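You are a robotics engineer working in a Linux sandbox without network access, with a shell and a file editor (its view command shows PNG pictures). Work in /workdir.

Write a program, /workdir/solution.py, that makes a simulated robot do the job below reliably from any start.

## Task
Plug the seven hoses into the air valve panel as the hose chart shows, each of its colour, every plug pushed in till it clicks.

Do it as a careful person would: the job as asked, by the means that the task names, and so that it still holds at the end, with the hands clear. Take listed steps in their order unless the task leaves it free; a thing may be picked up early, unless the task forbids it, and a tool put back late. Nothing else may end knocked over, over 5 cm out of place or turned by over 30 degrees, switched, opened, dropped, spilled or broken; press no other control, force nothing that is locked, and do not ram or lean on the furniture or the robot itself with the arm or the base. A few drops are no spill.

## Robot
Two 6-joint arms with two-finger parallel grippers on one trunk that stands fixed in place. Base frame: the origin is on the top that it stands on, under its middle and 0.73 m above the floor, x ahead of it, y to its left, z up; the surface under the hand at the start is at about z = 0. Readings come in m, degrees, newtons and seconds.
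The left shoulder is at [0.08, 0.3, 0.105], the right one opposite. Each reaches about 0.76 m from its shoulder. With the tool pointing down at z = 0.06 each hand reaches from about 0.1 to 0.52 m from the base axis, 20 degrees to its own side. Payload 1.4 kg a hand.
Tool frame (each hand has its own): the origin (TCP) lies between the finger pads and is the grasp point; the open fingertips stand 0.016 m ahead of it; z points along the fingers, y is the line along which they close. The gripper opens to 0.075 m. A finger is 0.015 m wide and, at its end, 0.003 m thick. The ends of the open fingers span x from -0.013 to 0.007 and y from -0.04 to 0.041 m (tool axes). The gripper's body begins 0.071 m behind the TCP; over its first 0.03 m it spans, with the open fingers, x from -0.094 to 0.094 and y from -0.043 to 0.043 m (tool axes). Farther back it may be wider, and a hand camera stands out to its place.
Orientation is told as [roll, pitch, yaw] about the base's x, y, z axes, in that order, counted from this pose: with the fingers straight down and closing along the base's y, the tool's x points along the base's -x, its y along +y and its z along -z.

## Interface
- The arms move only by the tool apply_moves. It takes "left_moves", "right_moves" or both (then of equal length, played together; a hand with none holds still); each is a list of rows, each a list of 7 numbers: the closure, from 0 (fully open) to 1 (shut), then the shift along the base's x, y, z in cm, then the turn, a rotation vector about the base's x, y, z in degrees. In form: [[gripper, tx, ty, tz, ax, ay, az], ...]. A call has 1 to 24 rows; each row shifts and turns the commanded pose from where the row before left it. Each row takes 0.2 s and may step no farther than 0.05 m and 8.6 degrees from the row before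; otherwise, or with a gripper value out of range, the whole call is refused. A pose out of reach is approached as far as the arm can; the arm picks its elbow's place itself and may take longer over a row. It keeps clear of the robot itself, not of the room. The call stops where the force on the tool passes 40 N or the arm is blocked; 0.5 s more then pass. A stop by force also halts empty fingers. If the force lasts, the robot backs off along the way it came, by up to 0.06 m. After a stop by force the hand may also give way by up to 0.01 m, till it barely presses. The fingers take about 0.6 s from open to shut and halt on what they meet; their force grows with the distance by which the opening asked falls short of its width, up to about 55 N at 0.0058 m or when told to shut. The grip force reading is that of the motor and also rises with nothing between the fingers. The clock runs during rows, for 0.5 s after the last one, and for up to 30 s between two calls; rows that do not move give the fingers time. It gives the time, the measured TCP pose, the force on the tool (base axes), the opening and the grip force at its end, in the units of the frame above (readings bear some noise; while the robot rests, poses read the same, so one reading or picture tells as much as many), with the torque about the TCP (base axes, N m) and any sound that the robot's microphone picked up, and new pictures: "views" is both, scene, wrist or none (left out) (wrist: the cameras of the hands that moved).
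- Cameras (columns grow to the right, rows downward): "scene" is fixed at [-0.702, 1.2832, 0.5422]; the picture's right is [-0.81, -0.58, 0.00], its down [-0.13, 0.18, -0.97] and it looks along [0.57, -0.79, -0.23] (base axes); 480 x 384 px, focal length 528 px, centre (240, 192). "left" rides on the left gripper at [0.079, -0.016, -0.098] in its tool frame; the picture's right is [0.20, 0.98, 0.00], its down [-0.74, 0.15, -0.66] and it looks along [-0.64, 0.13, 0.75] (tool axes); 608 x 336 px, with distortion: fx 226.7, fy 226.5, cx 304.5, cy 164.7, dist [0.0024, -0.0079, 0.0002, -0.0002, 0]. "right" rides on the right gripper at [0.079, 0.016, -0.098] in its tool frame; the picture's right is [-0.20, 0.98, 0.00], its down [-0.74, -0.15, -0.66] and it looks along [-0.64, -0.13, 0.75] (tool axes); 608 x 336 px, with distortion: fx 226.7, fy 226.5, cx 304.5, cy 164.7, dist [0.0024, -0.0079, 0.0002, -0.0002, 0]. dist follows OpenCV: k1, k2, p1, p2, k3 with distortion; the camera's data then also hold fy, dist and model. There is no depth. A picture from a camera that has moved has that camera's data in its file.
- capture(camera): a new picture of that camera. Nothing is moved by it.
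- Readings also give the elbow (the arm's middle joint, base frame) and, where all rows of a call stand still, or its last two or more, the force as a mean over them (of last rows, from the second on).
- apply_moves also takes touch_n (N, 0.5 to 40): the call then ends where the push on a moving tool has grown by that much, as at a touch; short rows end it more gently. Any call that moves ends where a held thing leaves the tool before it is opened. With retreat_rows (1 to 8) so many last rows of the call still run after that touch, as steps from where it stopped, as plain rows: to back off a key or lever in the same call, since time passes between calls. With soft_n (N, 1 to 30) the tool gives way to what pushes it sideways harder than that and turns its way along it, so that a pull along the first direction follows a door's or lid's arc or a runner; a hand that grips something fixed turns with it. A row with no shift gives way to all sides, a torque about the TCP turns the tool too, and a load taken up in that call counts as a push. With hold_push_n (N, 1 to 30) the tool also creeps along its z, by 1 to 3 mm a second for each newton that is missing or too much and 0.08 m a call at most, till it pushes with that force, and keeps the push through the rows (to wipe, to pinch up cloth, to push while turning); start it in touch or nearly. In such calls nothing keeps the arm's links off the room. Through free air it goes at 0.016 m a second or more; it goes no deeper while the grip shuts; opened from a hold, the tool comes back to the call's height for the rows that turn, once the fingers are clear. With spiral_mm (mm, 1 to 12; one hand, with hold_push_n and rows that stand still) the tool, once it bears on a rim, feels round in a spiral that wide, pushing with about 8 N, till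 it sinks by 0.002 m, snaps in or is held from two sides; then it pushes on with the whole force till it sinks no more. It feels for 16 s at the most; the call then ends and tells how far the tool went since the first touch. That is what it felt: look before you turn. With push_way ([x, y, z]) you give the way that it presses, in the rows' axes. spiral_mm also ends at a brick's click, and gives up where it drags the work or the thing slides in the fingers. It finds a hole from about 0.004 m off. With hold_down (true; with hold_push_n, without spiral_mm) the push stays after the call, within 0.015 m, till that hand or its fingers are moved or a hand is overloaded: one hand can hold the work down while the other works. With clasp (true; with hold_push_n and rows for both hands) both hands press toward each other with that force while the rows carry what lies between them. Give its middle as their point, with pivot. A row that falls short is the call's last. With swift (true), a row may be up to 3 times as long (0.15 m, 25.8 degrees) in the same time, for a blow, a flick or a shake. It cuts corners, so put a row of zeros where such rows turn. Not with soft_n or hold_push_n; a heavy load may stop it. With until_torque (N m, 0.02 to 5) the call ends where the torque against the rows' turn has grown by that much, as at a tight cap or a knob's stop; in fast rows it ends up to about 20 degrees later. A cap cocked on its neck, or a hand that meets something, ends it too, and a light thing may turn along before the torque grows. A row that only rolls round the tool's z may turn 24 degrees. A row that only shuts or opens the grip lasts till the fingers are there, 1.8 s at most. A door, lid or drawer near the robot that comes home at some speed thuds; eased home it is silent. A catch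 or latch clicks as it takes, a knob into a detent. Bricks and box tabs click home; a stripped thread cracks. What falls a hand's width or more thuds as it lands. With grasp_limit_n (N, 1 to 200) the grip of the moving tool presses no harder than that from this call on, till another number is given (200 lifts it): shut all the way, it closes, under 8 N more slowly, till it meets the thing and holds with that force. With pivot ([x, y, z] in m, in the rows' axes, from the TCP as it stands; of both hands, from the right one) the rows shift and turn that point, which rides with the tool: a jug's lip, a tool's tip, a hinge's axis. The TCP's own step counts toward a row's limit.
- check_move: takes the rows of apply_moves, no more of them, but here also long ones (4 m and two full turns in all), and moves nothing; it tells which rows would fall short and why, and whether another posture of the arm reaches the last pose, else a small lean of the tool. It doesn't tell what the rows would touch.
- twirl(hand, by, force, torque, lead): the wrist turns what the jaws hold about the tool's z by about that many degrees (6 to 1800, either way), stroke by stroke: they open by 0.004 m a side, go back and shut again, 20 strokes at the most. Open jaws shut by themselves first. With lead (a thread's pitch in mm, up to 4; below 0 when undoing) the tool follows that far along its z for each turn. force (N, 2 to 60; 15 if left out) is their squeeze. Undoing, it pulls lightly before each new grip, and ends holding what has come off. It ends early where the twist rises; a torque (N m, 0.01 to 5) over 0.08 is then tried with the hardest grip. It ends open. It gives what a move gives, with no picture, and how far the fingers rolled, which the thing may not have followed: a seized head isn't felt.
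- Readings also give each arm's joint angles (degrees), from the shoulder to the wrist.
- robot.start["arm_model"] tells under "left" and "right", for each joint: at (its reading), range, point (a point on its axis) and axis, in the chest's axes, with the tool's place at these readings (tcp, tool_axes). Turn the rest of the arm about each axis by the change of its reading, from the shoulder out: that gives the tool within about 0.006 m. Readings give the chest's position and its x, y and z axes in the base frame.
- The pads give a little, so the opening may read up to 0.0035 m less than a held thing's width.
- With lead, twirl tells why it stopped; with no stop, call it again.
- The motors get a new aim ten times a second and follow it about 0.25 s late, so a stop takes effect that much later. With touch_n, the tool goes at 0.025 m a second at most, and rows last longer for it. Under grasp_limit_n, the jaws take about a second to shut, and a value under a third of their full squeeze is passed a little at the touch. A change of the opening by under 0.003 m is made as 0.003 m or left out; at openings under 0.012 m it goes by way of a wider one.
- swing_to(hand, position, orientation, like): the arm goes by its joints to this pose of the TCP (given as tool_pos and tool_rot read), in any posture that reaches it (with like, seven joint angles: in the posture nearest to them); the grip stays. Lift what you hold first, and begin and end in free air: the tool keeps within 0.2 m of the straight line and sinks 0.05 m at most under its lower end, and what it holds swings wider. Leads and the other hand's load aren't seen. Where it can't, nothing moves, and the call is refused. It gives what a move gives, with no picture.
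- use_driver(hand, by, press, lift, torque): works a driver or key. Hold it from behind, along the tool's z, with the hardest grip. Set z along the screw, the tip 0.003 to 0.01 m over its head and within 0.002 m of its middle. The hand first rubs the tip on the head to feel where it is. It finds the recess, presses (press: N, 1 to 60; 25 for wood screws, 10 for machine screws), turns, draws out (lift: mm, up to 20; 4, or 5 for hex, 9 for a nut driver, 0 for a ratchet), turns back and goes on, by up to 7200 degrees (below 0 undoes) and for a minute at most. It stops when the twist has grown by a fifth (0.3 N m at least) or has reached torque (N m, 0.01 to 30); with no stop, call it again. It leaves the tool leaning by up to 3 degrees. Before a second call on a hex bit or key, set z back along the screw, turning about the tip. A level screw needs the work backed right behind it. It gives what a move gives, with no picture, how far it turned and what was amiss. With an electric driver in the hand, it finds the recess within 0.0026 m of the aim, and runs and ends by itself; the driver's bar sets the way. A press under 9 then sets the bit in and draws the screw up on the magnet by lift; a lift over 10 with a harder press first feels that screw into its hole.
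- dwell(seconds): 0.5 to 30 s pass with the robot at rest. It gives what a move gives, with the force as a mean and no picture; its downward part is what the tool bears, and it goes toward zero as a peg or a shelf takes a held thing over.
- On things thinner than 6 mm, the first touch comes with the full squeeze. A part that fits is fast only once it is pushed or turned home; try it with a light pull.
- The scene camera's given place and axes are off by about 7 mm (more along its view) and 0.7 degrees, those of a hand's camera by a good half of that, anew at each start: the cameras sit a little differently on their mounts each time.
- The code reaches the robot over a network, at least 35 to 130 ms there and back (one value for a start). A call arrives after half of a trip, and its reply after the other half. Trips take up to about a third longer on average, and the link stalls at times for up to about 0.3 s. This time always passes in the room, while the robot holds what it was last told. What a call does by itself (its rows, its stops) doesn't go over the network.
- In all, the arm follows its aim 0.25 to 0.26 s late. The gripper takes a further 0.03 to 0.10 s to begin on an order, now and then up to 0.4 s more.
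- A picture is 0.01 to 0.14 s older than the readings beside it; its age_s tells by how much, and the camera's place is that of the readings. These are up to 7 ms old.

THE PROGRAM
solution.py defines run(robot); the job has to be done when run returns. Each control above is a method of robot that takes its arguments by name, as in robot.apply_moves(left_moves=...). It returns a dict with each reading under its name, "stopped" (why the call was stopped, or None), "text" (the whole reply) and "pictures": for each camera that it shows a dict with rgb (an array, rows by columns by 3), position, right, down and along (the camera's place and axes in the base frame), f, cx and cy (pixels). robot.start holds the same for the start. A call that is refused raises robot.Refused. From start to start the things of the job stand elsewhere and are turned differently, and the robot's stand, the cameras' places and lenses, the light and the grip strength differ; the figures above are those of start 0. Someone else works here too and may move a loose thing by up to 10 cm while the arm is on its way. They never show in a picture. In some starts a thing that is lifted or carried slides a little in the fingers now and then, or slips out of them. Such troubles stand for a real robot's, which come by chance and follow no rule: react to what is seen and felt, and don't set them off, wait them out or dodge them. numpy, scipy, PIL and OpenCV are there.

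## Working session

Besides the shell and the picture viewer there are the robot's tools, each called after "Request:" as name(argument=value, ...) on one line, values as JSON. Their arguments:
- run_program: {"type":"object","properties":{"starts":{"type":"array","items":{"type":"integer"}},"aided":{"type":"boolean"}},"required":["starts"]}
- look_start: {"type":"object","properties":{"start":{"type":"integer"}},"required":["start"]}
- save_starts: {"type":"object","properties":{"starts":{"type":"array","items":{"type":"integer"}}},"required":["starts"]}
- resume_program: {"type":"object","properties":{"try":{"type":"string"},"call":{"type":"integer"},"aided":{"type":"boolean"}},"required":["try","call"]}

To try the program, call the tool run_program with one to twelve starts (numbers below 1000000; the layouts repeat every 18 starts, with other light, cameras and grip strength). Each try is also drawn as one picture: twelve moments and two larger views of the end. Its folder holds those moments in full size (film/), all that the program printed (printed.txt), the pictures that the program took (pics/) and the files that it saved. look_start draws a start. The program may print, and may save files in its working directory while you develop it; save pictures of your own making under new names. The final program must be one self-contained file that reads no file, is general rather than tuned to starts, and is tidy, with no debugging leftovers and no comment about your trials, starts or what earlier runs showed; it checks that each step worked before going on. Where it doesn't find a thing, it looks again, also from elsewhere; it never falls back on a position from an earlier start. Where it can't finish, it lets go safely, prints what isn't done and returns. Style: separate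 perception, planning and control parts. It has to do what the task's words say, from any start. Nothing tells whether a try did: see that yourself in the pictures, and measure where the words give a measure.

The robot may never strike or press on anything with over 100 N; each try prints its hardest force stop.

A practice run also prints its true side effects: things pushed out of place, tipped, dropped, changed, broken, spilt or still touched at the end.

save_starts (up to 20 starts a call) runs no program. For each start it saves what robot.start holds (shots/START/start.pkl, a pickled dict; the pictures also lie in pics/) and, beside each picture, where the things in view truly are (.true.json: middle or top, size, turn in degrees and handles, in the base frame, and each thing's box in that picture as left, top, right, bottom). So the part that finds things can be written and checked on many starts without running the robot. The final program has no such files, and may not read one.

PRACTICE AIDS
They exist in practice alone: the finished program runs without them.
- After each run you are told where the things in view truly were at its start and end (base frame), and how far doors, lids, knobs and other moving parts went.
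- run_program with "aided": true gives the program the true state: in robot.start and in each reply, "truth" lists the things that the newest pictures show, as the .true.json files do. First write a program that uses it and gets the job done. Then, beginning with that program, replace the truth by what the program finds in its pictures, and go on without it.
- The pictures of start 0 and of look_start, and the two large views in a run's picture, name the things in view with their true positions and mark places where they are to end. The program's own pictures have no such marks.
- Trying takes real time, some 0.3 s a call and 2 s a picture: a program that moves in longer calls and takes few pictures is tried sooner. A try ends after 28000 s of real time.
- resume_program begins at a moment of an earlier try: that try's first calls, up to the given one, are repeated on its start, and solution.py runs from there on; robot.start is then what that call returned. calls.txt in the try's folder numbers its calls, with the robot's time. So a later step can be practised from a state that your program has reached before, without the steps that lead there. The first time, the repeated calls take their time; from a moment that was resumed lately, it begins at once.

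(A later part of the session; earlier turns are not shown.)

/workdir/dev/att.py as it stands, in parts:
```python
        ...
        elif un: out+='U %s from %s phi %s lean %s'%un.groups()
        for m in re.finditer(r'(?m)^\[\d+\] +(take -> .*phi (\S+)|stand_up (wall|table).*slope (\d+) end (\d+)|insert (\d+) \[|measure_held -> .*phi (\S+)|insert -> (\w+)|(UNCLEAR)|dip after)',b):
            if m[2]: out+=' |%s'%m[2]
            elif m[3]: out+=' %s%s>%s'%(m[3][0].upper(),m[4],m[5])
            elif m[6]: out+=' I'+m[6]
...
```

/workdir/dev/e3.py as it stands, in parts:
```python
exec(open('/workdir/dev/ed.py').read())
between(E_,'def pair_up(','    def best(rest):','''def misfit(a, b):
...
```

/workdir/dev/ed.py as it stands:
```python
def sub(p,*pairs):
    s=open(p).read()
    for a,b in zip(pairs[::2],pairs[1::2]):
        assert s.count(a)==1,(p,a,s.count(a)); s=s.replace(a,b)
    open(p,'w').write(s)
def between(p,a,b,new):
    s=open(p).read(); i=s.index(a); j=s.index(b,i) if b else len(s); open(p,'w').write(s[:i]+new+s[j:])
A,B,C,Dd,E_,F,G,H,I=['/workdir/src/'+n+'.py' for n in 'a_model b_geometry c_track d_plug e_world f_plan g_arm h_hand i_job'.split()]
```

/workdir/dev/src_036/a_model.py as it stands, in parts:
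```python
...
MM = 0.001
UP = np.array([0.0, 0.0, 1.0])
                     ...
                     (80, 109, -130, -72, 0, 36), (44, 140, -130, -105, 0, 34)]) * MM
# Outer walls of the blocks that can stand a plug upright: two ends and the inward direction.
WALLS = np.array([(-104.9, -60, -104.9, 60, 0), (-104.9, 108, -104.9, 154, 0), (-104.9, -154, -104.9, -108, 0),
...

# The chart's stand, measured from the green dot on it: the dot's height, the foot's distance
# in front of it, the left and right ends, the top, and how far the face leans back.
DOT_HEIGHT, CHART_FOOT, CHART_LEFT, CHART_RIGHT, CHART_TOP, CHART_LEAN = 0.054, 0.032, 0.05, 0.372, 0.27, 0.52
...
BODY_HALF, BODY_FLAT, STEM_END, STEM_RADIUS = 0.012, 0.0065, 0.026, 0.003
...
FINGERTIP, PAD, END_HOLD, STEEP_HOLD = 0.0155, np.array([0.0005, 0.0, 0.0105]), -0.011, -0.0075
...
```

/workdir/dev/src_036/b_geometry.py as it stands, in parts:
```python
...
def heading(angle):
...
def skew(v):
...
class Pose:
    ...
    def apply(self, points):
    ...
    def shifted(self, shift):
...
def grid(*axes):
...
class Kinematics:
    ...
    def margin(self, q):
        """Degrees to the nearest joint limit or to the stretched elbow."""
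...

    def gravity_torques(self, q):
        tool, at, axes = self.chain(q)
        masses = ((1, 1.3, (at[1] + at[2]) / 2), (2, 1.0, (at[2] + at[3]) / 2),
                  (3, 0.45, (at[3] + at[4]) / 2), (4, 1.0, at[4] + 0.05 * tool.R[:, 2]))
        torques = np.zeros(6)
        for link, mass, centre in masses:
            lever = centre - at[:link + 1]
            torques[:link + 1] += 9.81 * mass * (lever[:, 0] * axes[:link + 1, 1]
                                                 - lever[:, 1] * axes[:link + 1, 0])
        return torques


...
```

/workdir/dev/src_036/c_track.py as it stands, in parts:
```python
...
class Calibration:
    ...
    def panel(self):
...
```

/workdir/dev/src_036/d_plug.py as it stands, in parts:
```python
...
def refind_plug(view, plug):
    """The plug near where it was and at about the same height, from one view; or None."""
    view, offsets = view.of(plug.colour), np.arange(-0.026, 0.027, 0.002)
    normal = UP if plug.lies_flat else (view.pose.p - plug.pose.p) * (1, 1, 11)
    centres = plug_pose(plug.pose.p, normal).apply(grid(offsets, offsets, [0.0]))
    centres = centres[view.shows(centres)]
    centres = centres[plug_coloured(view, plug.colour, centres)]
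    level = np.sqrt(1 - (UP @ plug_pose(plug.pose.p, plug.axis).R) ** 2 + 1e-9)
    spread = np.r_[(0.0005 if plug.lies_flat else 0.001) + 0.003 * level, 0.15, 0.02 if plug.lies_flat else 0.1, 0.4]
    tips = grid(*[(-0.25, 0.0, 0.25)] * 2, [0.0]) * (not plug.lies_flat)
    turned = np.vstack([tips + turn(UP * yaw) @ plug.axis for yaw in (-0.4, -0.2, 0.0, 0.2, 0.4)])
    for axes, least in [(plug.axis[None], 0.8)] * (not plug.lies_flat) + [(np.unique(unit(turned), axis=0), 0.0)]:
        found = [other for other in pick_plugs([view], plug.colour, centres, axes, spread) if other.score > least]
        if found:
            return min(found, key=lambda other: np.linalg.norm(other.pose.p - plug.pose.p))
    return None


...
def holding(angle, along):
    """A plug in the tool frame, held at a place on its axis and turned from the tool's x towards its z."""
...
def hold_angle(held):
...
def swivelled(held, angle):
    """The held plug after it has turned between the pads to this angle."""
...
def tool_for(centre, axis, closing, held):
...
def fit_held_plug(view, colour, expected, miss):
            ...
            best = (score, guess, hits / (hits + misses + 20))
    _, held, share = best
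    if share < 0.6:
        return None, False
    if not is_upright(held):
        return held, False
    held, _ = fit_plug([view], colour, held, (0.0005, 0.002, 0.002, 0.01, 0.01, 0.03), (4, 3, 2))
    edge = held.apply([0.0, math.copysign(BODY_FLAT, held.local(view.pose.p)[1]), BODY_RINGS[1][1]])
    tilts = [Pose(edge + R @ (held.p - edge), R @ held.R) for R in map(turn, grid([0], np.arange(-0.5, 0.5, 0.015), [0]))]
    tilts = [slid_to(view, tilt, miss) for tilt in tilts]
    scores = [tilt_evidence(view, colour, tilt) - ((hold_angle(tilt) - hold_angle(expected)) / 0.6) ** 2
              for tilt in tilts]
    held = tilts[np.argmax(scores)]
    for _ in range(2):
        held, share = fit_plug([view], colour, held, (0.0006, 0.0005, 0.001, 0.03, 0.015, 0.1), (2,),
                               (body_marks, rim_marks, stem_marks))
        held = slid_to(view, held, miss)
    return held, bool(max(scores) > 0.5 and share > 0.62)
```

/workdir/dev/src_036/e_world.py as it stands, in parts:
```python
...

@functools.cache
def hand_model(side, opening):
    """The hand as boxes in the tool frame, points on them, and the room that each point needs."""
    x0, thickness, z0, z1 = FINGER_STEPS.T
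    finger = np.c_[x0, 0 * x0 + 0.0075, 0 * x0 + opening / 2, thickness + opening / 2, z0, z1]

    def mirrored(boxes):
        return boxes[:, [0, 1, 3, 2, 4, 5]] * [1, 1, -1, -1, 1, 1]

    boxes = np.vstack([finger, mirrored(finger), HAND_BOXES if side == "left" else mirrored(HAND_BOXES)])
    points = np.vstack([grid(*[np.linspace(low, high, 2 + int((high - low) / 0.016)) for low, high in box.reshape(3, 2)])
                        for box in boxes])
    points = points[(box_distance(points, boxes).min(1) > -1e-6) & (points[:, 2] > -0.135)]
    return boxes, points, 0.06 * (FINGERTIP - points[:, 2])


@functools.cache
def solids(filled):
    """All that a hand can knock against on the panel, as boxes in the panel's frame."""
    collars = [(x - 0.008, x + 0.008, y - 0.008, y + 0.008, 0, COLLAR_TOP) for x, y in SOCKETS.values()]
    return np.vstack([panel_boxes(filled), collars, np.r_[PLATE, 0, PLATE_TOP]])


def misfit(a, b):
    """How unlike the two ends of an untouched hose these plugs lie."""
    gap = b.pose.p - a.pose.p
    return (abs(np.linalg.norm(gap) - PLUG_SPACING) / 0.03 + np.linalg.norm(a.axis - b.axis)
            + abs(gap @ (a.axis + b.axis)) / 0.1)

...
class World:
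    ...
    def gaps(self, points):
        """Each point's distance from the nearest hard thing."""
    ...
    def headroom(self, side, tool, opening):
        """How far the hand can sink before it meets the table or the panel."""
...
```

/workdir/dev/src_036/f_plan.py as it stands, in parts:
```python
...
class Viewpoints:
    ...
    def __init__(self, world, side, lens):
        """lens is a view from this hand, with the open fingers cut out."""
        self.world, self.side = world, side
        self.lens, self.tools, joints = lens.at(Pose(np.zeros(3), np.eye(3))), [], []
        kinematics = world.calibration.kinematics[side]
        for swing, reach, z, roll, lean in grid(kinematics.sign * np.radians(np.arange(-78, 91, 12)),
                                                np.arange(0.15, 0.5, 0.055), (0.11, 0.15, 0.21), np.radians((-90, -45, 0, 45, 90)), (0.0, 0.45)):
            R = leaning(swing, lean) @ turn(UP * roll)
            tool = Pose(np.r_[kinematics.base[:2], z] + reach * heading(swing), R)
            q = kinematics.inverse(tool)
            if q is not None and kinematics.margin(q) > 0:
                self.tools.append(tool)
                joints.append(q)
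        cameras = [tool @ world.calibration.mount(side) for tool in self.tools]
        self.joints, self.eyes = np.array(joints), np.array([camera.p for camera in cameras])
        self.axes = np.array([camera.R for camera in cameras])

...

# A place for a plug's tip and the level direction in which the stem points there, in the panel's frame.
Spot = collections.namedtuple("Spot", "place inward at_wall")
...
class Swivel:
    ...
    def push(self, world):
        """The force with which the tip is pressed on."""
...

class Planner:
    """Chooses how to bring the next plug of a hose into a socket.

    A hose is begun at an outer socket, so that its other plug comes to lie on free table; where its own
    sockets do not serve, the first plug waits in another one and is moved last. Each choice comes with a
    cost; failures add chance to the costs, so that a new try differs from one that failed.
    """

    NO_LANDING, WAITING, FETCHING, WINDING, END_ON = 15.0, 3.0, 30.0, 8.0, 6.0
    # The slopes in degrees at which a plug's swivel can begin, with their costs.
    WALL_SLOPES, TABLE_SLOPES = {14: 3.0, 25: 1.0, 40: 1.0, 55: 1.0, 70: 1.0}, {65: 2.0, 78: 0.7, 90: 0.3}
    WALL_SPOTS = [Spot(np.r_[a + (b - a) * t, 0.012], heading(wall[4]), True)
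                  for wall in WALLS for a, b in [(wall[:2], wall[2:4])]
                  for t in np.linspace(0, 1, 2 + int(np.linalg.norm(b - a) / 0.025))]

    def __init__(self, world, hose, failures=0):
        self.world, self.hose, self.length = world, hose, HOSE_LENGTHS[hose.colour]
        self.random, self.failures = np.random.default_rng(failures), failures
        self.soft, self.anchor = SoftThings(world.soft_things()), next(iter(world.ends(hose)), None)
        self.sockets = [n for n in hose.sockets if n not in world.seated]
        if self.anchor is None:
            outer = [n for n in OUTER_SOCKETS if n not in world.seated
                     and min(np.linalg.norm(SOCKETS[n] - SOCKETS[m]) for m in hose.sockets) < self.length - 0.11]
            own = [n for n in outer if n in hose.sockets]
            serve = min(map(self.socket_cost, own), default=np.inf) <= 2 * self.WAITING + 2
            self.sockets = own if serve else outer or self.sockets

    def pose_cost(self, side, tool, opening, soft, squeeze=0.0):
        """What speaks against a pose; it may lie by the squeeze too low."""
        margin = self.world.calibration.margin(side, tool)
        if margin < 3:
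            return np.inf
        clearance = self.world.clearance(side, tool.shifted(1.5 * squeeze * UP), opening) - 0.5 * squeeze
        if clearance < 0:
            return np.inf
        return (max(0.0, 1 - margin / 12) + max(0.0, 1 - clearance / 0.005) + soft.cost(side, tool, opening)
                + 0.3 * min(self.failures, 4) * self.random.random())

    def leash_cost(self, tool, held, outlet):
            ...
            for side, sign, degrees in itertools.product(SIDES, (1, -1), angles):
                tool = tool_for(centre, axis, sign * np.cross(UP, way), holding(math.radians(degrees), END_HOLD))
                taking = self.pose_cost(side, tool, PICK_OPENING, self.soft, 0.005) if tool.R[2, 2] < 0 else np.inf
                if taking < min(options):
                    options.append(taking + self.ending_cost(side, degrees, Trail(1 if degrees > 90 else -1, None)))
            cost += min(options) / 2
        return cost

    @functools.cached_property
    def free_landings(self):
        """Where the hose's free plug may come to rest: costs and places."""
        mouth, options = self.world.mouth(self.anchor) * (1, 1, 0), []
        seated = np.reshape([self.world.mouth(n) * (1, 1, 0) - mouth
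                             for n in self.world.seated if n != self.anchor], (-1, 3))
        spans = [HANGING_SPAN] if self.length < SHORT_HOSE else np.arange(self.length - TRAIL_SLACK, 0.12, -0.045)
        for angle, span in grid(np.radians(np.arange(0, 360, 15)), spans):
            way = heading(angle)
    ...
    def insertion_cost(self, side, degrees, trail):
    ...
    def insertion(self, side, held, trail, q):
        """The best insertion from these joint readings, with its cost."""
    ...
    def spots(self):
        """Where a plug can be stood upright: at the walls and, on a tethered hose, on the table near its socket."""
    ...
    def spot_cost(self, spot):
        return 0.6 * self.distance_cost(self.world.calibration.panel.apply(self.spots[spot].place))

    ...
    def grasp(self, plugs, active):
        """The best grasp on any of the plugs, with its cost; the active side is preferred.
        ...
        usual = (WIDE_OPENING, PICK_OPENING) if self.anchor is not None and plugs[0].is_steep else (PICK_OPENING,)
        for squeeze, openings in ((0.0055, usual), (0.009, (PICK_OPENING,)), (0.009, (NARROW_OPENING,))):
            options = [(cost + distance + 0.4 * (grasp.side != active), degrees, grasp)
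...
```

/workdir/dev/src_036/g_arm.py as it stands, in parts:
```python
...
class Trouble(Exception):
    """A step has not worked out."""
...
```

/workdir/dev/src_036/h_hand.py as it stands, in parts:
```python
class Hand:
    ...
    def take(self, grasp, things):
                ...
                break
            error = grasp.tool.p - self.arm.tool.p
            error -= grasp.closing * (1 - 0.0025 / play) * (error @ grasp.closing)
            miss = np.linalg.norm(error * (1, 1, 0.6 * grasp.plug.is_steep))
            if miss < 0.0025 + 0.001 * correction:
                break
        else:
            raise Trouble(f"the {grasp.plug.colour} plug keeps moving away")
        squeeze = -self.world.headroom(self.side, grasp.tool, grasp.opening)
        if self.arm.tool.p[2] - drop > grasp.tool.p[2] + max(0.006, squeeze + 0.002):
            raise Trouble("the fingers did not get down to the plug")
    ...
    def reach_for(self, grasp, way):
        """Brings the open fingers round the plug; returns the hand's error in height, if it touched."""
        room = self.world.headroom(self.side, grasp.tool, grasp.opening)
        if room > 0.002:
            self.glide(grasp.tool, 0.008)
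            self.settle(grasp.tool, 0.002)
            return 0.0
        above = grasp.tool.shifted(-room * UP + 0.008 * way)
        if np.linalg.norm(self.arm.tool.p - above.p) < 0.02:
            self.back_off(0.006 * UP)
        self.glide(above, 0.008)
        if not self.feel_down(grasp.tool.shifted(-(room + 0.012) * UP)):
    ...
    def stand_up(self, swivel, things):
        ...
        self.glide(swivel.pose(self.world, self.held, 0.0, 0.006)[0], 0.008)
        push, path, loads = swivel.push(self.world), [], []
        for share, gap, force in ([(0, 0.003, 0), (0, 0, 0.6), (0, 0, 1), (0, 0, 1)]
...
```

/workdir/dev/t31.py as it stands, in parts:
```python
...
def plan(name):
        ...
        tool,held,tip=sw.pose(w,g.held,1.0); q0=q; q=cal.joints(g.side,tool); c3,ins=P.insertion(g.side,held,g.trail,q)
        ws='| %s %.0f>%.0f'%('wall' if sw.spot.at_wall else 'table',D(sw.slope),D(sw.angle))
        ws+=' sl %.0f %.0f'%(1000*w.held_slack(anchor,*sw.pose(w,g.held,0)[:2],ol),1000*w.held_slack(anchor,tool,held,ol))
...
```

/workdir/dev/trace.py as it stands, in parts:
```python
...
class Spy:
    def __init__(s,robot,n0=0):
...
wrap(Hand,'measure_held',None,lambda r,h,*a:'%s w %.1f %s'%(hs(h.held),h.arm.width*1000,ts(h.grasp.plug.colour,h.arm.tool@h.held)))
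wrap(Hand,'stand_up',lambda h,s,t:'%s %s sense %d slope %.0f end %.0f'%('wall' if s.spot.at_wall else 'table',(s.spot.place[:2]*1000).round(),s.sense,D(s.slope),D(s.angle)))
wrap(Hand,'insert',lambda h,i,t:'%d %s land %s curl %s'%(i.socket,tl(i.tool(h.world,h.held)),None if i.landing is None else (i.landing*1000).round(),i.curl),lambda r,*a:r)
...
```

```bash
cd /workdir; cat > /tmp/e1.py <<'EOF'
exec(open('/workdir/dev/ed.py').read())
between(A,"# Outer walls of the blocks","\n# The chart's stand",'''# Walls of the blocks that can stand a plug upright: two ends, the height for its tip and the inward direction.
WALLS = np.array([(-104.9, -60, -104.9, 60, 12, 0), (-104.9, 108, -104.9, 154, 12, 0),
                  (-104.9, -154, -104.9, -108, 12, 0), (-97, 162.2, 20, 162.2, 12, -90),
                  (-97, -162.2, 20, -162.2, 12, 90), (80, 144.5, 109, 144.5, 12, -90),
                  (-95, 100.2, -61, 100.2, 17, 90), (-95, -100.2, -61, -100.2, 17, -90),
                  (-95, 67.6, -61, 67.6, 17, -90), (-95, -67.6, -61, -67.6, 17, 90),
                  (-42.9, 80, -42.9, 80, 17, 0), (-42.9, -80, -42.9, -80, 17, 0),
                  (45.8, -80, 45.8, 80, 17, 180), (27.8, 110, 27.8, 152, 17, 180), (27.8, -152, 27.8, -144, 17, 180),
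                  (71.7, 105, 71.7, 135, 17, 0), (71.7, -14, 71.7, 14, 17, 0)]) * ([MM] * 5 + [math.pi / 180])
''')
between(F,"# A place for a plug's tip and","class Planner:",'''# A place on a wall for a plug's tip and the level direction in which the stem points there, in the panel's frame.
Spot = collections.namedtuple("Spot", "place inward")


@dataclass
class Swivel:
    """A turn of the plug between the pads until it points down, while a wall holds its tip back."""
    spot: Spot
    sense: int
    slope: float
    angle: float

    def inward(self, world):
        return world.calibration.panel.R @ self.spot.inward

    def pose(self, world, held, share, gap=0.0):
        """The tool's pose, the plug in the tool and its tip when this share of the turn is done."""
        inward, slope = self.inward(world), self.slope + share * (math.pi / 2 - self.slope)
        sin, cos = math.sin(slope), math.cos(slope)
        off = max(STEM_RADIUS * sin, 0.0068 * sin - (STEM_END - BODY_HALF) * cos) + gap
        tip = world.calibration.panel.apply(self.spot.place) - inward * off + UP * STEM_RADIUS * cos
        held, axis = swivelled(held, (1 - share) * hold_angle(held) + share * self.angle), inward * cos - UP * sin
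        return tool_for(tip - STEM_END * axis, axis, self.sense * skew(UP) @ inward, held), held, tip


''')
between(F,"    WALL_SLOPES, TABLE_SLOPES","    def __init__(self, world, hose, failures=0)",'''    SLOPES = {14: 3.0, 25: 1.0, 40: 1.0, 55: 1.0, 70: 1.0}
    SPOTS = [Spot(np.r_[a + (b - a) * t, wall[4]], heading(wall[5])) for wall in WALLS for a, b in [(wall[:2], wall[2:4])]
             for t in np.linspace(0, 1, 1 + math.ceil(np.linalg.norm(b - a) / 0.025))]

''')
between(F,"    @functools.cached_property\n    def spots(self)","    @functools.cache\n    def spot_cost",'''    @functools.cache
    def stance_cost(self, side, spot, sense, slope, degrees, outlet):
        """The cost of standing before a spot with the plug at this slope and at this angle in the tool."""
        swivel = Swivel(self.SPOTS[spot], sense, math.radians(slope), 0.0)
        tool, held, _ = swivel.pose(self.world, holding(math.radians(degrees), END_HOLD), 0.0, 0.007 * (slope < 90))
        if tool.R[2, 2] > -0.5 or self.world.calibration.margin(side, tool.shifted(0.03 * UP)) < 2:
            return np.inf
        if self.world.gaps((tool @ held).apply(np.outer((-0.02, -0.01, 0.0, 0.01), UP))).min() < BODY_FLAT:
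            return np.inf
        return (self.pose_cost(side, tool, 0.013, self.soft) + 0.5 * max(0.0, 0.9 + tool.R[2, 2]) / 0.1
                + 0.5 * self.leash_cost(tool, held, outlet))

    def swivels(self, side, degrees, trail):
        """All ways to stand a plug upright that lies at this angle in the tool; costs include the insertion."""
        options = []
        for end, (index, spot) in itertools.product((60, 70, 80, 90), enumerate(self.SPOTS)):
            sense, swing = int(np.sign(degrees - end)), abs(degrees - end)
            for slope, cost in self.SLOPES.items():
                cost += self.insertion_cost(side, end, trail)
                if swing >= 15 and cost < np.inf and not (slope >= 70 and swing >= 45):
                    cost += self.stance_cost(side, index, sense, slope, degrees, trail.outlet)
                    if cost < np.inf:
                        cost += (self.stance_cost(side, index, sense, 90, end, trail.outlet) + self.spot_cost(index)
                                 + 0.02 * max(0, swing + slope - 115))
                        options.append((cost, Swivel(spot, sense, math.radians(slope), math.radians(end))))
        return [option for option in options if option[0] < np.inf]

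''')
sub(F,"panel.apply(self.spots[spot].place)","panel.apply(self.SPOTS[spot].place)",
"""        margin = self.world.calibration.margin(side, tool)
        if margin < 3:
            return np.inf
        clearance""","""        margin = min(self.world.calibration.margin(side, tool), self.world.calibration.kinematics[side].body_margin(tool))
        if margin < 3:
            return np.inf
        clearance""",
"if q is not None and kinematics.margin(q) > 0:\n                self.tools","if q is not None and kinematics.margin(q) > 0 and kinematics.body_margin(tool) > 3:\n                self.tools",
"""        for squeeze, openings in ((0.0055, usual), (0.009""","""        least = 0.0055 * (min(plug.pose.p[2] for plug in plugs) < 0.016)
        for squeeze, openings in ((least, usual), (0.009""")
sub(B,'''    def gravity_torques''','''    def body_margin(self, tool):
        """The same, roughly, for how far the gripper's body keeps from the arm's own post and from the trunk."""
        body = tool.apply([0.0, 0.0, -0.095])
        return 400 * min(np.linalg.norm(body - self.base) - 0.15, np.linalg.norm(body[:2]) - 0.115)

    def gravity_torques''')
sub(H,"push, path, loads = swivel.push(self.world), [], []","push, path, loads = 2.5 * swivel.inward(self.world), [], []",
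"""            error = grasp.tool.p - self.arm.tool.p
            error -= grasp.closing * (1 - 0.0025 / play) * (error @ grasp.closing)
            miss = np.linalg.norm(error * (1, 1, 0.6 * grasp.plug.is_steep))
            if miss < 0.0025 + 0.001 * correction:
                break
        else:
            raise Trouble(f"the {grasp.plug.colour} plug keeps moving away")
        squeeze = -self.world.headroom(self.side, grasp.tool, grasp.opening)
""","""            room = self.world.headroom(self.side, grasp.tool, grasp.opening)
            error = (grasp.tool.p - self.arm.tool.p) * (1, 1, 0.6 * (grasp.plug.is_steep and room > 0.002))
            error -= grasp.closing * (1 - 0.0025 / play) * (error @ grasp.closing)
            if np.linalg.norm(error) < 0.0025 + 0.001 * correction:
                break
        else:
            raise Trouble(f"the {grasp.plug.colour} plug keeps moving away")
        squeeze = -self.world.headroom(self.side, grasp.tool, grasp.opening)
""")
sub(Dd,"""            return min(found, key=lambda other: np.linalg.norm(other.pose.p - plug.pose.p))
""","""            near = min(found, key=lambda other: np.linalg.norm(other.pose.p - plug.pose.p))
            ray = near.pose.p - view.pose.p
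            return replace(near, pose=near.pose.shifted(ray * ((plug.pose.p - near.pose.p) @ normal) / (ray @ normal)))
""")
EOF
python3 /tmp/e1.py
sed -i "s/'wall' if sw.spot.at_wall else 'table'/'W%s'%(sw.spot.place*1000).round().astype(int)/" dev/t31.py dev/t10.py
sed -i "s/'wall' if s.spot.at_wall else 'table'/'wall' if s.spot.place[2]<0.015 else 'inner'/" dev/trace.py; sed -i 's/(wall|table)/(wall|table|inner)/; s/m\[3\]\[0\].upper()/{"w":"W","t":"T","i":"N"}[m[3][0]]/' dev/att.py
(timeout 500 python3 dev/t31.py blue 2 0 > /tmp/n_b0.txt &  timeout 500 python3 dev/t31.py blue 2 1 > /tmp/n_b1.txt; wait); cat /tmp/n_b0.txt /tmp/n_b1.txt | cut -c1-190
```

```text
blue_19_421    a 2 span  52 z 26 tilt  4 apex 160 |  4.3 r phi  40 lean 54 o44 ol-1 touch 0.0 gap 12 | W[ -78 -100   17] 55>90 sl 139 119 | ins 9 1.5 sl 148  2s
blue_19_617    a 6 span  45 z 24 tilt 32 apex 147 |  7.0 r phi 150 lean 44 o44 ol+1 touch 0.0 gap 13 | W[-105 -154   12] 40>80 sl 63 61 | ins 3 1.3 sl 109 WIND 2s
blue_21_1284   a 2 span  76 z 16 tilt 70 apex 126 |  7.0 r phi 170 lean 40 o30 ol+1 touch 0.0 gap 24 | W[-105   60   12] 25>90 sl 90 107 | ins 9 1.3 sl 96  1s
blue_21_1604   a 4 span  51 z 11 tilt 72 apex 131 |  5.9 l phi 170 lean 21 o30 ol+1 touch 0.0 gap 24 | W[-105  154   12] 25>80 sl 57 63 | ins 1 1.3 sl 110 WIND 1s
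blue_21_2272   a 2 span 143 z  7 tilt 88 apex  94 |  6.2 r phi 180 lean  2 o30 ol+1 touch 0.0 gap 13 | W[-105  -60   12] 25>90 sl 94 107 WIND | ins 9 1.9 sl 96  2s
blue_21_2628   a 2 span  85 z  7 tilt 90 apex 101 | 11.4 r phi  20 lean 22 o30 ol-1 touch 2.6 gap  5 | W[ -61 -100   17] 55>80 sl 138 117 | ins 9 1.8 sl 146  1s
blue_21_910    a 2 span  51 z 18 tilt 53 apex  97 |  4.5 r phi 170 lean 32 o44 ol+1 touch 0.0 gap 41 | W[-105   60   12] 25>90 sl 94 106 | ins 9 1.4 sl 95  3s
blue_22_1332   a 1 span 114 z 11 tilt 71 apex 108 |  6.7 r phi 170 lean 13 o30 ol+1 touch 0.1 gap  9 | W[-105  -12   12] 25>60 sl 93 97 WIND | ins 4 2.0 sl 101 WIND 1s
blue_22_1593   a 1 span  68 z  7 tilt 89 apex 104 | 10.7 r phi 180 lean 10 o30 ol+1 touch 1.7 gap  6 | W[-105  -36   12] 25>60 sl 84 83 WIND | ins 4 2.0 sl 101  1s
blue_22_1831   a 2 span  80 z 12 tilt 69 apex 104 |  5.6 r phi 170 lean 15 o30 ol+1 touch 0.0 gap 17 | W[-105   60   12] 25>90 sl 90 107 | ins 9 1.3 sl 96  2s
blue_22_2301   a 4 span 141 z  8 tilt 80 apex  91 |  3.5 l phi  10 lean  0 o30 ol-1 touch 0.0 gap 13 | W[-50 162  12] 25>90 sl 102 106 | ins 1 0.5 sl 111  1s
blue_22_749    a 2 span  47 z  7 tilt 93 apex 107 |  6.7 r phi 170 lean 42 o21 ol+1 touch 0.0 gap 11 | W[-105   60   12] 25>90 sl 90 107 | ins 9 1.3 sl 96  1s
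blue_23_1110   a 2 span  63 z 12 tilt 94 apex  89 |  8.0 r phi  10 lean 14 o30 ol-1 touch 0.0 gap 15 | W[ -95 -100   17] 55>70 sl 141 118 | ins 9 2.2 sl 108  2s
blue_23_487    a 2 span  53 z 24 tilt 33 apex 138 |  4.3 l phi  30 lean 39 o44 ol-1 touch 0.0 gap 22 | W[-95 -68  17] 55>70 sl 82 78 | ins 9 1.9 sl 105  3s
blue_23_683    a 2 span  49 z  7 tilt 91 apex 104 |  5.8 l phi 160 lean 23 o30 ol+1 touch 0.1 gap  9 | W[-105  -60   12] 25>90 sl 86 107 | ins 9 2.3 sl 129  1s
blue_23_862    a 4 span  68 z 26 tilt 34 apex 151 |  4.6 l phi 160 lean 42 o44 ol+1 touch 0.0 gap 12 | W[-95 100  17] 55>90 sl 107 96 | ins 1 2.2 sl 43  2s
blue_23_982    a 2 span  47 z  7 tilt 93 apex 115 |  8.9 l phi 160 lean 37 o21 ol+1 touch 0.0 gap 19 | W[-105 -108   12] 25>70 sl 59 63 | ins 9 2.2 sl 146  2s
blue_27_782    a 2 span  68 z 34 tilt 17 apex 165 |  4.5 l phi  30 lean 52 o44 ol-1 touch 0.0 gap 11 | W[-61 100  17] 55>90 sl 136 116 | ins 9 1.8 sl 151  3s
blue_29_1256   a 2 span  68 z 26 tilt  4 apex 149 |  4.3 r phi  40 lean 52 o44 ol-1 touch 0.0 gap 12 | W[ -78 -100   17] 55>90 sl 139 119 | ins 9 1.5 sl 148  3s
blue_29_1503   a 2 span  79 z  8 tilt 80 apex 121 |  3.9 r phi 170 lean  0 o30 ol+1 touch 0.0 gap 13 | W[-105   60   12] 25>90 sl 90 107 | ins 9 1.5 sl 96  2s
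blue_29_1716   a 4 span  51 z 25 tilt 26 apex 152 |  5.7 l phi  30 lean 55 o44 ol-1 touch 1.3 gap  5 | W[-95 100  17] 55>70 sl 101 100 | ins 1 0.2 sl 91  2s
blue_29_1872   a 2 span  63 z  7 tilt 90 apex 103 | 19.5 l phi  30 lean 31 o30 ol-1 touch 1.8 gap  6 | W[-95 100  17] 70>70 sl 130 118 | ins 9 2.3 sl 94  1s
blue_29_2058   a 2 span  72 z  8 tilt 82 apex 107 |  8.1 r phi 160 lean 15 o30 ol+1 touch 0.9 gap  6 | W[-105  108   12] 25>80 sl 59 67 | ins 9 2.6 sl 134  2s
blue_29_2432   a 2 span  51 z  8 tilt 95 apex 101 | 10.5 r phi 150 lean 35 o30 ol+1 touch 2.5 gap -2 | W[-105   12   12] 25>70 sl 89 105 | ins 9 2.2 sl 153  2s
blue_31_1058   a 4 span  57 z  7 tilt 88 apex 114 |  5.6 l phi 170 lean 21 o21 ol+1 touch 0.0 gap 21 | W[-105  154   12] 25>80 sl 57 63 | ins 1 1.6 sl 49  1s
blue_31_1263   a 3 span  81 z 10 tilt 89 apex 109 |  3.4 r phi 160 lean 21 o30 ol+1 touch 0.0 gap 29 | W[-105 -108   12] 25>70 sl 84 94 WIND | ins 6 0.4 sl 103  2s
blue_31_770    a 4 span  77 z 23 tilt 33 apex 145 |  7.3 l phi 150 lean 34 o44 ol+1 touch 0.0 gap 11 | W[-95 100  17] 55>70 sl 103 86 | ins 1 3.3 sl 44  2s
blue_33_1128   a 6 span  72 z 26 tilt  3 apex 155 |  3.7 l phi  40 lean 48 o44 ol-1 touch 0.0 gap 10 | W[-95 -68  17] 55>80 sl 136 120 | ins 3 0.1 sl 105  2s
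blue_33_836    a 1 span  74 z 34 tilt  9 apex 163 |  3.4 l phi  40 lean 54 o44 ol-1 touch 0.0 gap 12 | W[-61 100  17] 70>80 sl 165 154 | ins 4 0.2 sl 107  2s
blue_36_716    a 1 span  46 z 35 tilt  7 apex 166 |  3.2 l phi  40 lean 51 o44 ol-1 touch 0.0 gap 10 | W[-61 100  17] 70>80 sl 165 154 | ins 4 0.2 sl 107  2s
blue_38_1176   a 3 span  64 z 22 tilt 41 apex 136 |  4.2 r phi  10 lean 42 o44 ol-1 touch 0.0 gap 19 | W[ -61 -100   17] 55>70 sl 171 153 | ins 6 0.3 sl 105  2s
blue_38_982    a 1 span  59 z 21 tilt 45 apex 121 |  2.9 l phi  20 lean 30 o44 ol-1 touch 0.0 gap 15 | W[-61 100  17] 55>80 sl 170 154 | ins 4 0.2 sl 107  2s
blue_46_882    a 4 span  55 z 17 tilt 60 apex 126 |  4.2 r phi   0 lean 31 o30 ol-1 touch 0.0 gap 20 | W[-97 162  12] 25>80 sl 94 97 | ins 1 0.0 sl 105  2s
blue_52_696    a 2 span  85 z 16 tilt 63 apex 135 |  7.5 l phi 170 lean 20 o30 ol+1 touch 0.7 gap  6 | W[-105  -60   12] 25>90 sl 94 106 | ins 9 2.1 sl 135  2s
blue_52_875    a 6 span  72 z 95 tilt 115 apex 148 |  6.3 l phi 170 lean 40 o44 ol+1 touch 0.8 gap  6 | W[-105 -108   12] 25>80 sl 61 61 | ins 3 1.6 sl 105  1s
blue_19_514    a 1 span  54 z 21 tilt 45 apex 126 |  3.8 l phi 170 lean 39 o44 ol+1 touch 0.0 gap 44 | W[-105  -60   12] 25>80 sl 69 69 | ins 4 0.2 sl 111  3s
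blue_19_797    a 6 span  76 z  8 tilt 83 apex 114 |  5.9 l phi 160 lean 23 o30 ol+1 touch 0.0 gap 21 | W[-105 -108   12] 25>80 sl 50 64 WIND | ins 3 1.9 sl 79  2s
blue_21_1515   a 4 span  41 z 22 tilt 38 apex 147 |  7.2 l phi 160 lean 44 o30 ol+1 touch 0.0 gap 15 | W[-105  154   12] 25>80 sl 55 61 | ins 1 1.3 sl 109 WIND 2s
blue_21_1955   a 3 span  67 z 17 tilt 76 apex  90 |  5.3 l phi  30 lean 19 o30 ol-1 touch 0.0 gap 11 | W[-95 -68  17] 55>70 sl 122 125 | ins 6 0.9 sl 69  1s
blue_21_2473   a 2 span  70 z  7 tilt 89 apex 107 |  6.0 l phi  10 lean 13 o30 ol-1 touch 0.1 gap  9 | W[-95 100  17] 55>70 sl 141 118 | ins 9 2.2 sl 146  2s
blue_21_853    a 2 span  85 z 22 tilt 62 apex 123 NONE
blue_22_1186   a 1 span  94 z  7 tilt 91 apex 117 |  6.3 l phi  40 lean 41 o30 ol-1 touch 0.3 gap  7 | W[-61 100  17] 70>80 sl 166 156 | ins 4 0.2 sl 110  1s
blue_22_1429   a 1 span 129 z  8 tilt 82 apex  86 |  3.8 l phi 170 lean 10 o30 ol+1 touch 0.0 gap 26 | W[-105  -12   12] 25>80 sl 93 105 | ins 4 0.2 sl 112  2s
blue_22_1693   a 6 span 116 z 16 tilt 59 apex 112 |  2.6 l phi   0 lean 37 o44 ol-1 touch 0.0 gap 22 | W[ -97 -162   12] 25>70 sl 94 105 | ins 3 0.1 sl 98  2s
blue_22_2123   a 2 span  74 z 10 tilt 75 apex 128 |  5.7 l phi 170 lean 11 o30 ol+1 touch 0.2 gap  8 | W[-105 -108   12] 14>70 sl 55 63 | ins 9 2.2 sl 154  2s
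blue_22_468    a 2 span  81 z 20 tilt 47 apex 140 |  4.8 r phi 170 lean 38 o44 ol+1 touch 0.0 gap 27 | W[-105   60   12] 25>90 sl 94 106 | ins 9 1.4 sl 95  2s
blue_22_844    a 2 span 104 z  7 tilt 89 apex 134 |  4.0 r phi 170 lean  9 o30 ol+1 touch 0.0 gap 12 | W[-105   60   12] 25>90 sl 90 107 | ins 9 1.3 sl 96  1s
blue_23_1231   a 2 span  78 z 18 tilt 52 apex 104 |  6.5 r phi  70 lean 58 o30 ol-1 touch 0.3 gap  7  | ins 9 2.2 sl 105  4s
blue_23_602    a 2 span  55 z  7 tilt 91 apex  84 |  5.2 r phi 160 lean 21 o30 ol+1 touch 0.0 gap 12 | W[-105   12   12] 14>70 sl 85 105 | ins 9 2.2 sl 146  2s
blue_23_772    a 2 span  47 z  7 tilt 90 apex 101 |  8.6 l phi 180 lean 40 o21 ol+1 touch 0.0 gap 33 | W[-105  -60   12] 25>90 sl 94 107 | ins 9 2.3 sl 129  2s
blue_23_940    a 3 span  59 z 25 tilt 20 apex 152 |  2.5 l phi  30 lean 41 o44 ol-1 touch 0.0 gap 14 | W[-95 -68  17] 55>80 sl 124 110 | ins 6 0.7 sl 75  3s
blue_27_1137   a 6 span  52 z 28 tilt 65 apex 112 |  4.0 r phi   0 lean 27 o44 ol-1 touch 0.0 gap 22 | W[  28 -152   17] 25>90 sl 76 63 | ins 3 3.1 sl 52  2s
blue_27_939    a 1 span  43 z 18 tilt 52 apex 130 |  6.2 r phi  10 lean 53 o44 ol-1 touch 0.0 gap 12 | W[ -95 -100   17] 55>70 sl 100 73 | ins 4 1.6 sl 62  2s
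blue_29_1410   a 2 span  80 z 17 tilt 56 apex 110 |  5.4 l phi 170 lean 30 o44 ol+1 touch 0.0 gap 45 | W[-105   60   12] 25>70 sl 94 94 WIND | ins 9 2.3 sl 154  3s
blue_29_1599   a 2 span 103 z 12 tilt 70 apex 122 |  6.0 r phi 170 lean 22 o30 ol+1 touch 0.0 gap 29 | W[-105   60   12] 25>90 sl 90 107 | ins 9 1.5 sl 96  2s
blue_29_1823   a 6 span  46 z 14 tilt 65 apex 104 |  5.9 r phi -10 lean 60 o30 ol-1 touch 0.0 gap 26 | W[ -74 -162   12] 25>80 sl 103 108 | ins 3 0.0 sl 107  1s
blue_29_1951   a 2 span  60 z  8 tilt 98 apex 108 |  9.9 r phi 170 lean 21 o30 ol+1 touch 0.6 gap  7 | W[-105  108   12] 25>80 sl 62 67 | ins 9 2.6 sl 134  1s
blue_29_2131   a 2 span  56 z 14 tilt 91 apex 123 NONE
blue_29_2828   a 2 span  36 z 23 tilt 37 apex 135 |  7.9 r phi  30 lean 37 o44 ol-1 touch 0.0 gap 10 | W[-95  68  17] 55>80 sl 82 66 | ins 9 3.0 sl 81  3s
blue_31_1150   a 6 span  50 z 17 tilt 56 apex 129 |  4.6 l phi   0 lean 39 o30 ol-1 touch 0.3 gap  7 | W[ -97 -162   12] 25>80 sl 94 97 | ins 3 0.1 sl 105  2s
blue_31_663    a 2 span  87 z 33 tilt 20 apex 166 |  5.4 l phi  40 lean 46 o44 ol-1 touch 0.3 gap  7 | W[-61  68  17] 70>70 sl 89 78 | ins 9 2.0 sl 112  2s
blue_33_1018   a 1 span  55 z  8 tilt 84 apex  88 |  3.3 l phi 160 lean 17 o30 ol+1 touch 0.0 gap 10 | W[-105  -60   12] 25>80 sl 63 72 | ins 4 0.2 sl 112  1s
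blue_33_706    a 2 span  83 z 23 tilt 59 apex  97 |  6.5 r phi  20 lean 21 o21 ol-1 touch 0.0 gap 24 | W[-61  68  17] 55>70 sl 90 78 | ins 9 2.2 sl 127  2s
blue_36_603    a 2 span  96 z 26 tilt 16 apex 154 |  3.8 r phi  40 lean 39 o44 ol-1 touch 0.0 gap 12 | W[ -95 -100   17] 55>90 sl 138 118 | ins 9 1.4 sl 148  3s
blue_36_845    a 6 span  52 z 25 tilt 25 apex 153 |  3.5 r phi  20 lean 49 o44 ol-1 touch 0.0 gap 22 | W[ -95 -100   17] 55>80 sl 107 92 | ins 3 0.9 sl 107  1s
blue_38_852    a 2 span  73 z 16 tilt 60 apex 131 |  5.0 l phi  10 lean 28 o44 ol-1 touch 0.0 gap 15 | W[-61 100  17] 55>70 sl 138 114 | ins 9 1.8 sl 143  2s
blue_46_806    a 2 span  71 z 26 tilt  8 apex 156 |  8.7 r phi 110 lean 22 o44 ol+1 touch 0.0 gap 10 | W[-61 100  17] 55>80 sl 137 118 | ins 9 1.8 sl 132  2s
blue_46_971    a 6 span  54 z 25 tilt 28 apex 151 |  8.2 r phi 160 lean 47 o30 ol+1 touch 0.0 gap 28 | W[ -95 -100   17] 55>90 sl 107 96 | ins 3 1.7 sl 59  1s
blue_52_774    a 4 span  63 z 26 tilt 13 apex 152 |  4.6 l phi  30 lean 51 o30 ol-1 touch 0.2 gap  8 | W[-61 100  17] 55>80 sl 113 102 | ins 1 0.3 sl 106  1s
```

```bash
cd /workdir; cat dev/t37.py; ls -la /tmp/held.pkl; cat dev/t32.py | head -40
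```

```text
exec(open('/workdir/dev/lib.py').read())
D=math.degrees
if len(sys.argv)>2: exec(open(sys.argv[2]).read())
from multiprocessing import Pool
O=pickle.load(open('/tmp/held.pkl','rb'))
def one(k):
    run,n,side,v,colour,exp,base,tt,c=O[k]; h,clear=fit_held_plug(revive(v),colour,exp,off_pads)
    return (None if h is None else D(hold_angle(h)),clear)
with Pool(2) as p: R=p.map(one,range(len(O)),20)
pickle.dump(R,open('/tmp/res_%s.pkl'%sys.argv[1],'wb'))
err=np.array([99 if a is None else min(abs(a-o[6]-o[7]),abs(a-o[6]+o[7])) for (a,c),o in zip(R,O)]); cl=np.array([c for a,c in R]); big=np.array([o[7]>20 for o in O])
for nm,s in (('small',~big),('big',big)):
    print(nm,s.sum(),'clear: <4 %d <8 %d >8 %d'%((s&cl&(err<4)).sum(),(s&cl&(err>=4)&(err<8)).sum(),(s&cl&(err>=8)).sum()),'unclear: <8 %d <15 %d >15 %d none %d'%((s&~cl&(err<8)).sum(),(s&~cl&(err>=8)&(err<15)).sum(),(s&~cl&(err>=15)&(err<99)).sum(),(s&(err==99)).sum()))
-rw-r--r-- 1 agent agent 597201012 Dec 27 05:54 /tmp/held.pkl
# collects first looks after each swivel with the true angle -> /tmp/sw.pkl
exec(open('/workdir/dev/lib.py').read())
import re
D=math.degrees
def true_phi(tool,truth,colour):
    P=[t for t in truth if t['name']==colour+' hose plug']
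    if not P: return None
    pad=tool.apply(PAD); t=min(P,key=lambda t:np.linalg.norm(np.array(t['centre'])-pad))
    c=tool.local(np.array(t['centre']))-PAD
    if np.linalg.norm(c)>0.03: return None
    a=np.radians(np.arange(-60,240,1.0)); ax=np.c_[np.cos(a),0*a,np.sin(a)]
    tilt=np.degrees(np.arccos(np.abs(ax@tool.R[2]).clip(0,1))); tt=min(t['tilt'],180-t['tilt'])
    cost=((tilt-tt)/3)**2+(np.linalg.norm((c-0.012*ax)*(1,0,1),axis=1)/0.004)**2
    return D(a[cost.argmin()])
if sys.argv[0].endswith('t32.py'):
  out=[]
  for run in sys.argv[1:]:
    txt=open(f'/workdir/runs/{run}/dev.txt').read(); H=loadall(f'/workdir/runs/{run}/held.pkl'); ns=[h[0] for h in H]
    for m in re.finditer(r'(?m)^\[(\d+)\] +stand_up (\w+)?',txt):
        k=[i for i,n in enumerate(ns) if n>int(m[1])]
        if len(k)<2 or ns[k[1]]-ns[k[0]]>8: continue
        b,a=H[k[0]],H[k[1]]
        if abs(hold_angle(a[4])-hold_angle(b[4]))<0.2: continue
        out.append((run,m[2],b,a,true_phi(b[5],b[6],b[3]),true_phi(a[5],a[6],a[3])))
  pickle.dump(out,open('/tmp/sw.pkl','wb')); print(len(out))
  for run,kind,b,a,tb,ta in out:
    if run.startswith('036'): print(run[-2:],a[0],kind,'exp %.0f>%.0f'%(D(hold_angle(b[4])),D(hold_angle(a[4]))),'true',tb and round(tb),ta and round(ta),end=' ; ')
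```

```bash
cd /workdir; cat > /tmp/e2.py <<'EOF'
exec(open('/workdir/dev/ed.py').read())
sub(Dd,"""    tilts = [Pose(edge + R @ (held.p - edge), R @ held.R) for R in map(turn, grid([0], np.arange(-0.5, 0.5, 0.015), [0]))]
""","""    turns = grid([0], hold_angle(held) - np.radians(np.arange(42, 114, 0.85)), [0])
    tilts = [Pose(edge + R @ (held.p - edge), R @ held.R) for R in map(turn, turns)]
""")
EOF
python3 /tmp/e2.py; grep -n "def revive" -A8 dev/lib.py; time python3 dev/t37.py wide; python3 dev/t32.py $(cd runs; ls -d 036_*) | tr ';' '\n' | grep wall
```

```text
48:def revive(v):
49-    w=View(dict(rgb=v.rgb,right=v.pose.R[:,0],down=v.pose.R[:,1],along=v.pose.R[:,2],position=v.pose.p,f=v.focal[0],fy=v.focal[1],cx=v.centre[0],cy=v.centre[1],dist=v.dist))
50-    return w.cut_off(np.where(v.horizon,np.inf,0)) if v.horizon.dtype==bool else w.cut_off(v.horizon)
small 521 clear: <4 391 <8 9 >8 2 unclear: <8 88 <15 21 >15 9 none 1
big 209 clear: <4 10 <8 1 >8 2 unclear: <8 13 <15 10 >15 169 none 4
54 26 wall exp 171>80 true 171 70 
 54 63 wall exp 171>80 true 171 88 
 54 97 wall exp 0>80 true -1 78 
 54 272 wall exp 5>90 true 12 110 
 54 314 wall exp 170>80 true 170 70 
 54 464 wall exp 109>90 true -25 -25 
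 55 25 wall exp 171>80 true 170 74 
 55 233 wall exp 175>80 true 174 79 
 55 269 wall exp 170>80 true 171 74 
 56 27 wall exp 171>80 true 171 75 
 56 69 wall exp 172>80 true 166 79 
 56 101 wall exp 170>80 true 172 61 
 56 110 wall exp 62>80 true 61 91 
 56 118 wall exp 91>70 true 91 70 
 56 192 wall exp 166>60 true 169 29 
 56 285 wall exp 170>90 true 170 86 
 57 26 wall exp 170>80 true 172 66 
 57 200 wall exp 171>80 true 173 78 
 57 230 wall exp 178>80 true 178 80 
 57 263 wall exp 171>80 true 170 78 
 58 25 wall exp 171>80 true 171 75 
 59 26 wall exp -0>80 true -2 111 
 59 35 wall exp 114>80 true 112 50 
 59 47 wall exp 49>80 true 49 79 
 59 87 wall exp 171>80 true 172 76 
 59 121 wall exp 1>90 true -1 93 
 60 25 wall exp 171>80 true 172 81 
 60 64 wall exp 165>80 true 164 68 
 60 297 wall exp 172>80 true 172 75 
 60 335 wall exp 170>80 true 172 73 
 63 25 wall exp 170>80 true 170 72 
 63 146 wall exp 170>80 true 169 74 
 63 254 wall exp 160>80 true 161 74 
 63 279 wall exp 170>80 true 171 77 
 63 315 wall exp 171>80 true 170 72 
 64 28 wall exp 1>80 true -1 77 
 64 304 wall exp 162>80 true 166 79 
 67 54 wall exp 0>80 true -1 69 
 67 296 wall exp 170>80 true 168 85 
 69 31 wall exp 1>80 true -1 85 
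 69 75 wall exp 173>70 true 174 134 
 69 83 wall exp 104>70 true 134 115 
 69 91 wall exp 104>70 true 115 48 
 69 126 wall exp 160>70 true 159 58 
 69 238 wall exp 161>70 true 161 62 
 69 324 wall exp 171>70 true 170 82 
 69 332 wall exp 83>70 true 83 64 
 70 27 wall exp 1>80 true 0.0 80 
 70 63 wall exp 171>80 true 171 75 
 70 147 wall exp 0>90 true 1 95 
 70 190 wall exp 172>80 true 171 74 
 70 238 wall exp 1>90 true -1 94 
 70 247 wall exp 107>90 true 93 102 
 70 297 wall exp 174>80 true 173 76 
real	0m37.443s
user	1m7.520s
sys	0m4.529s
```

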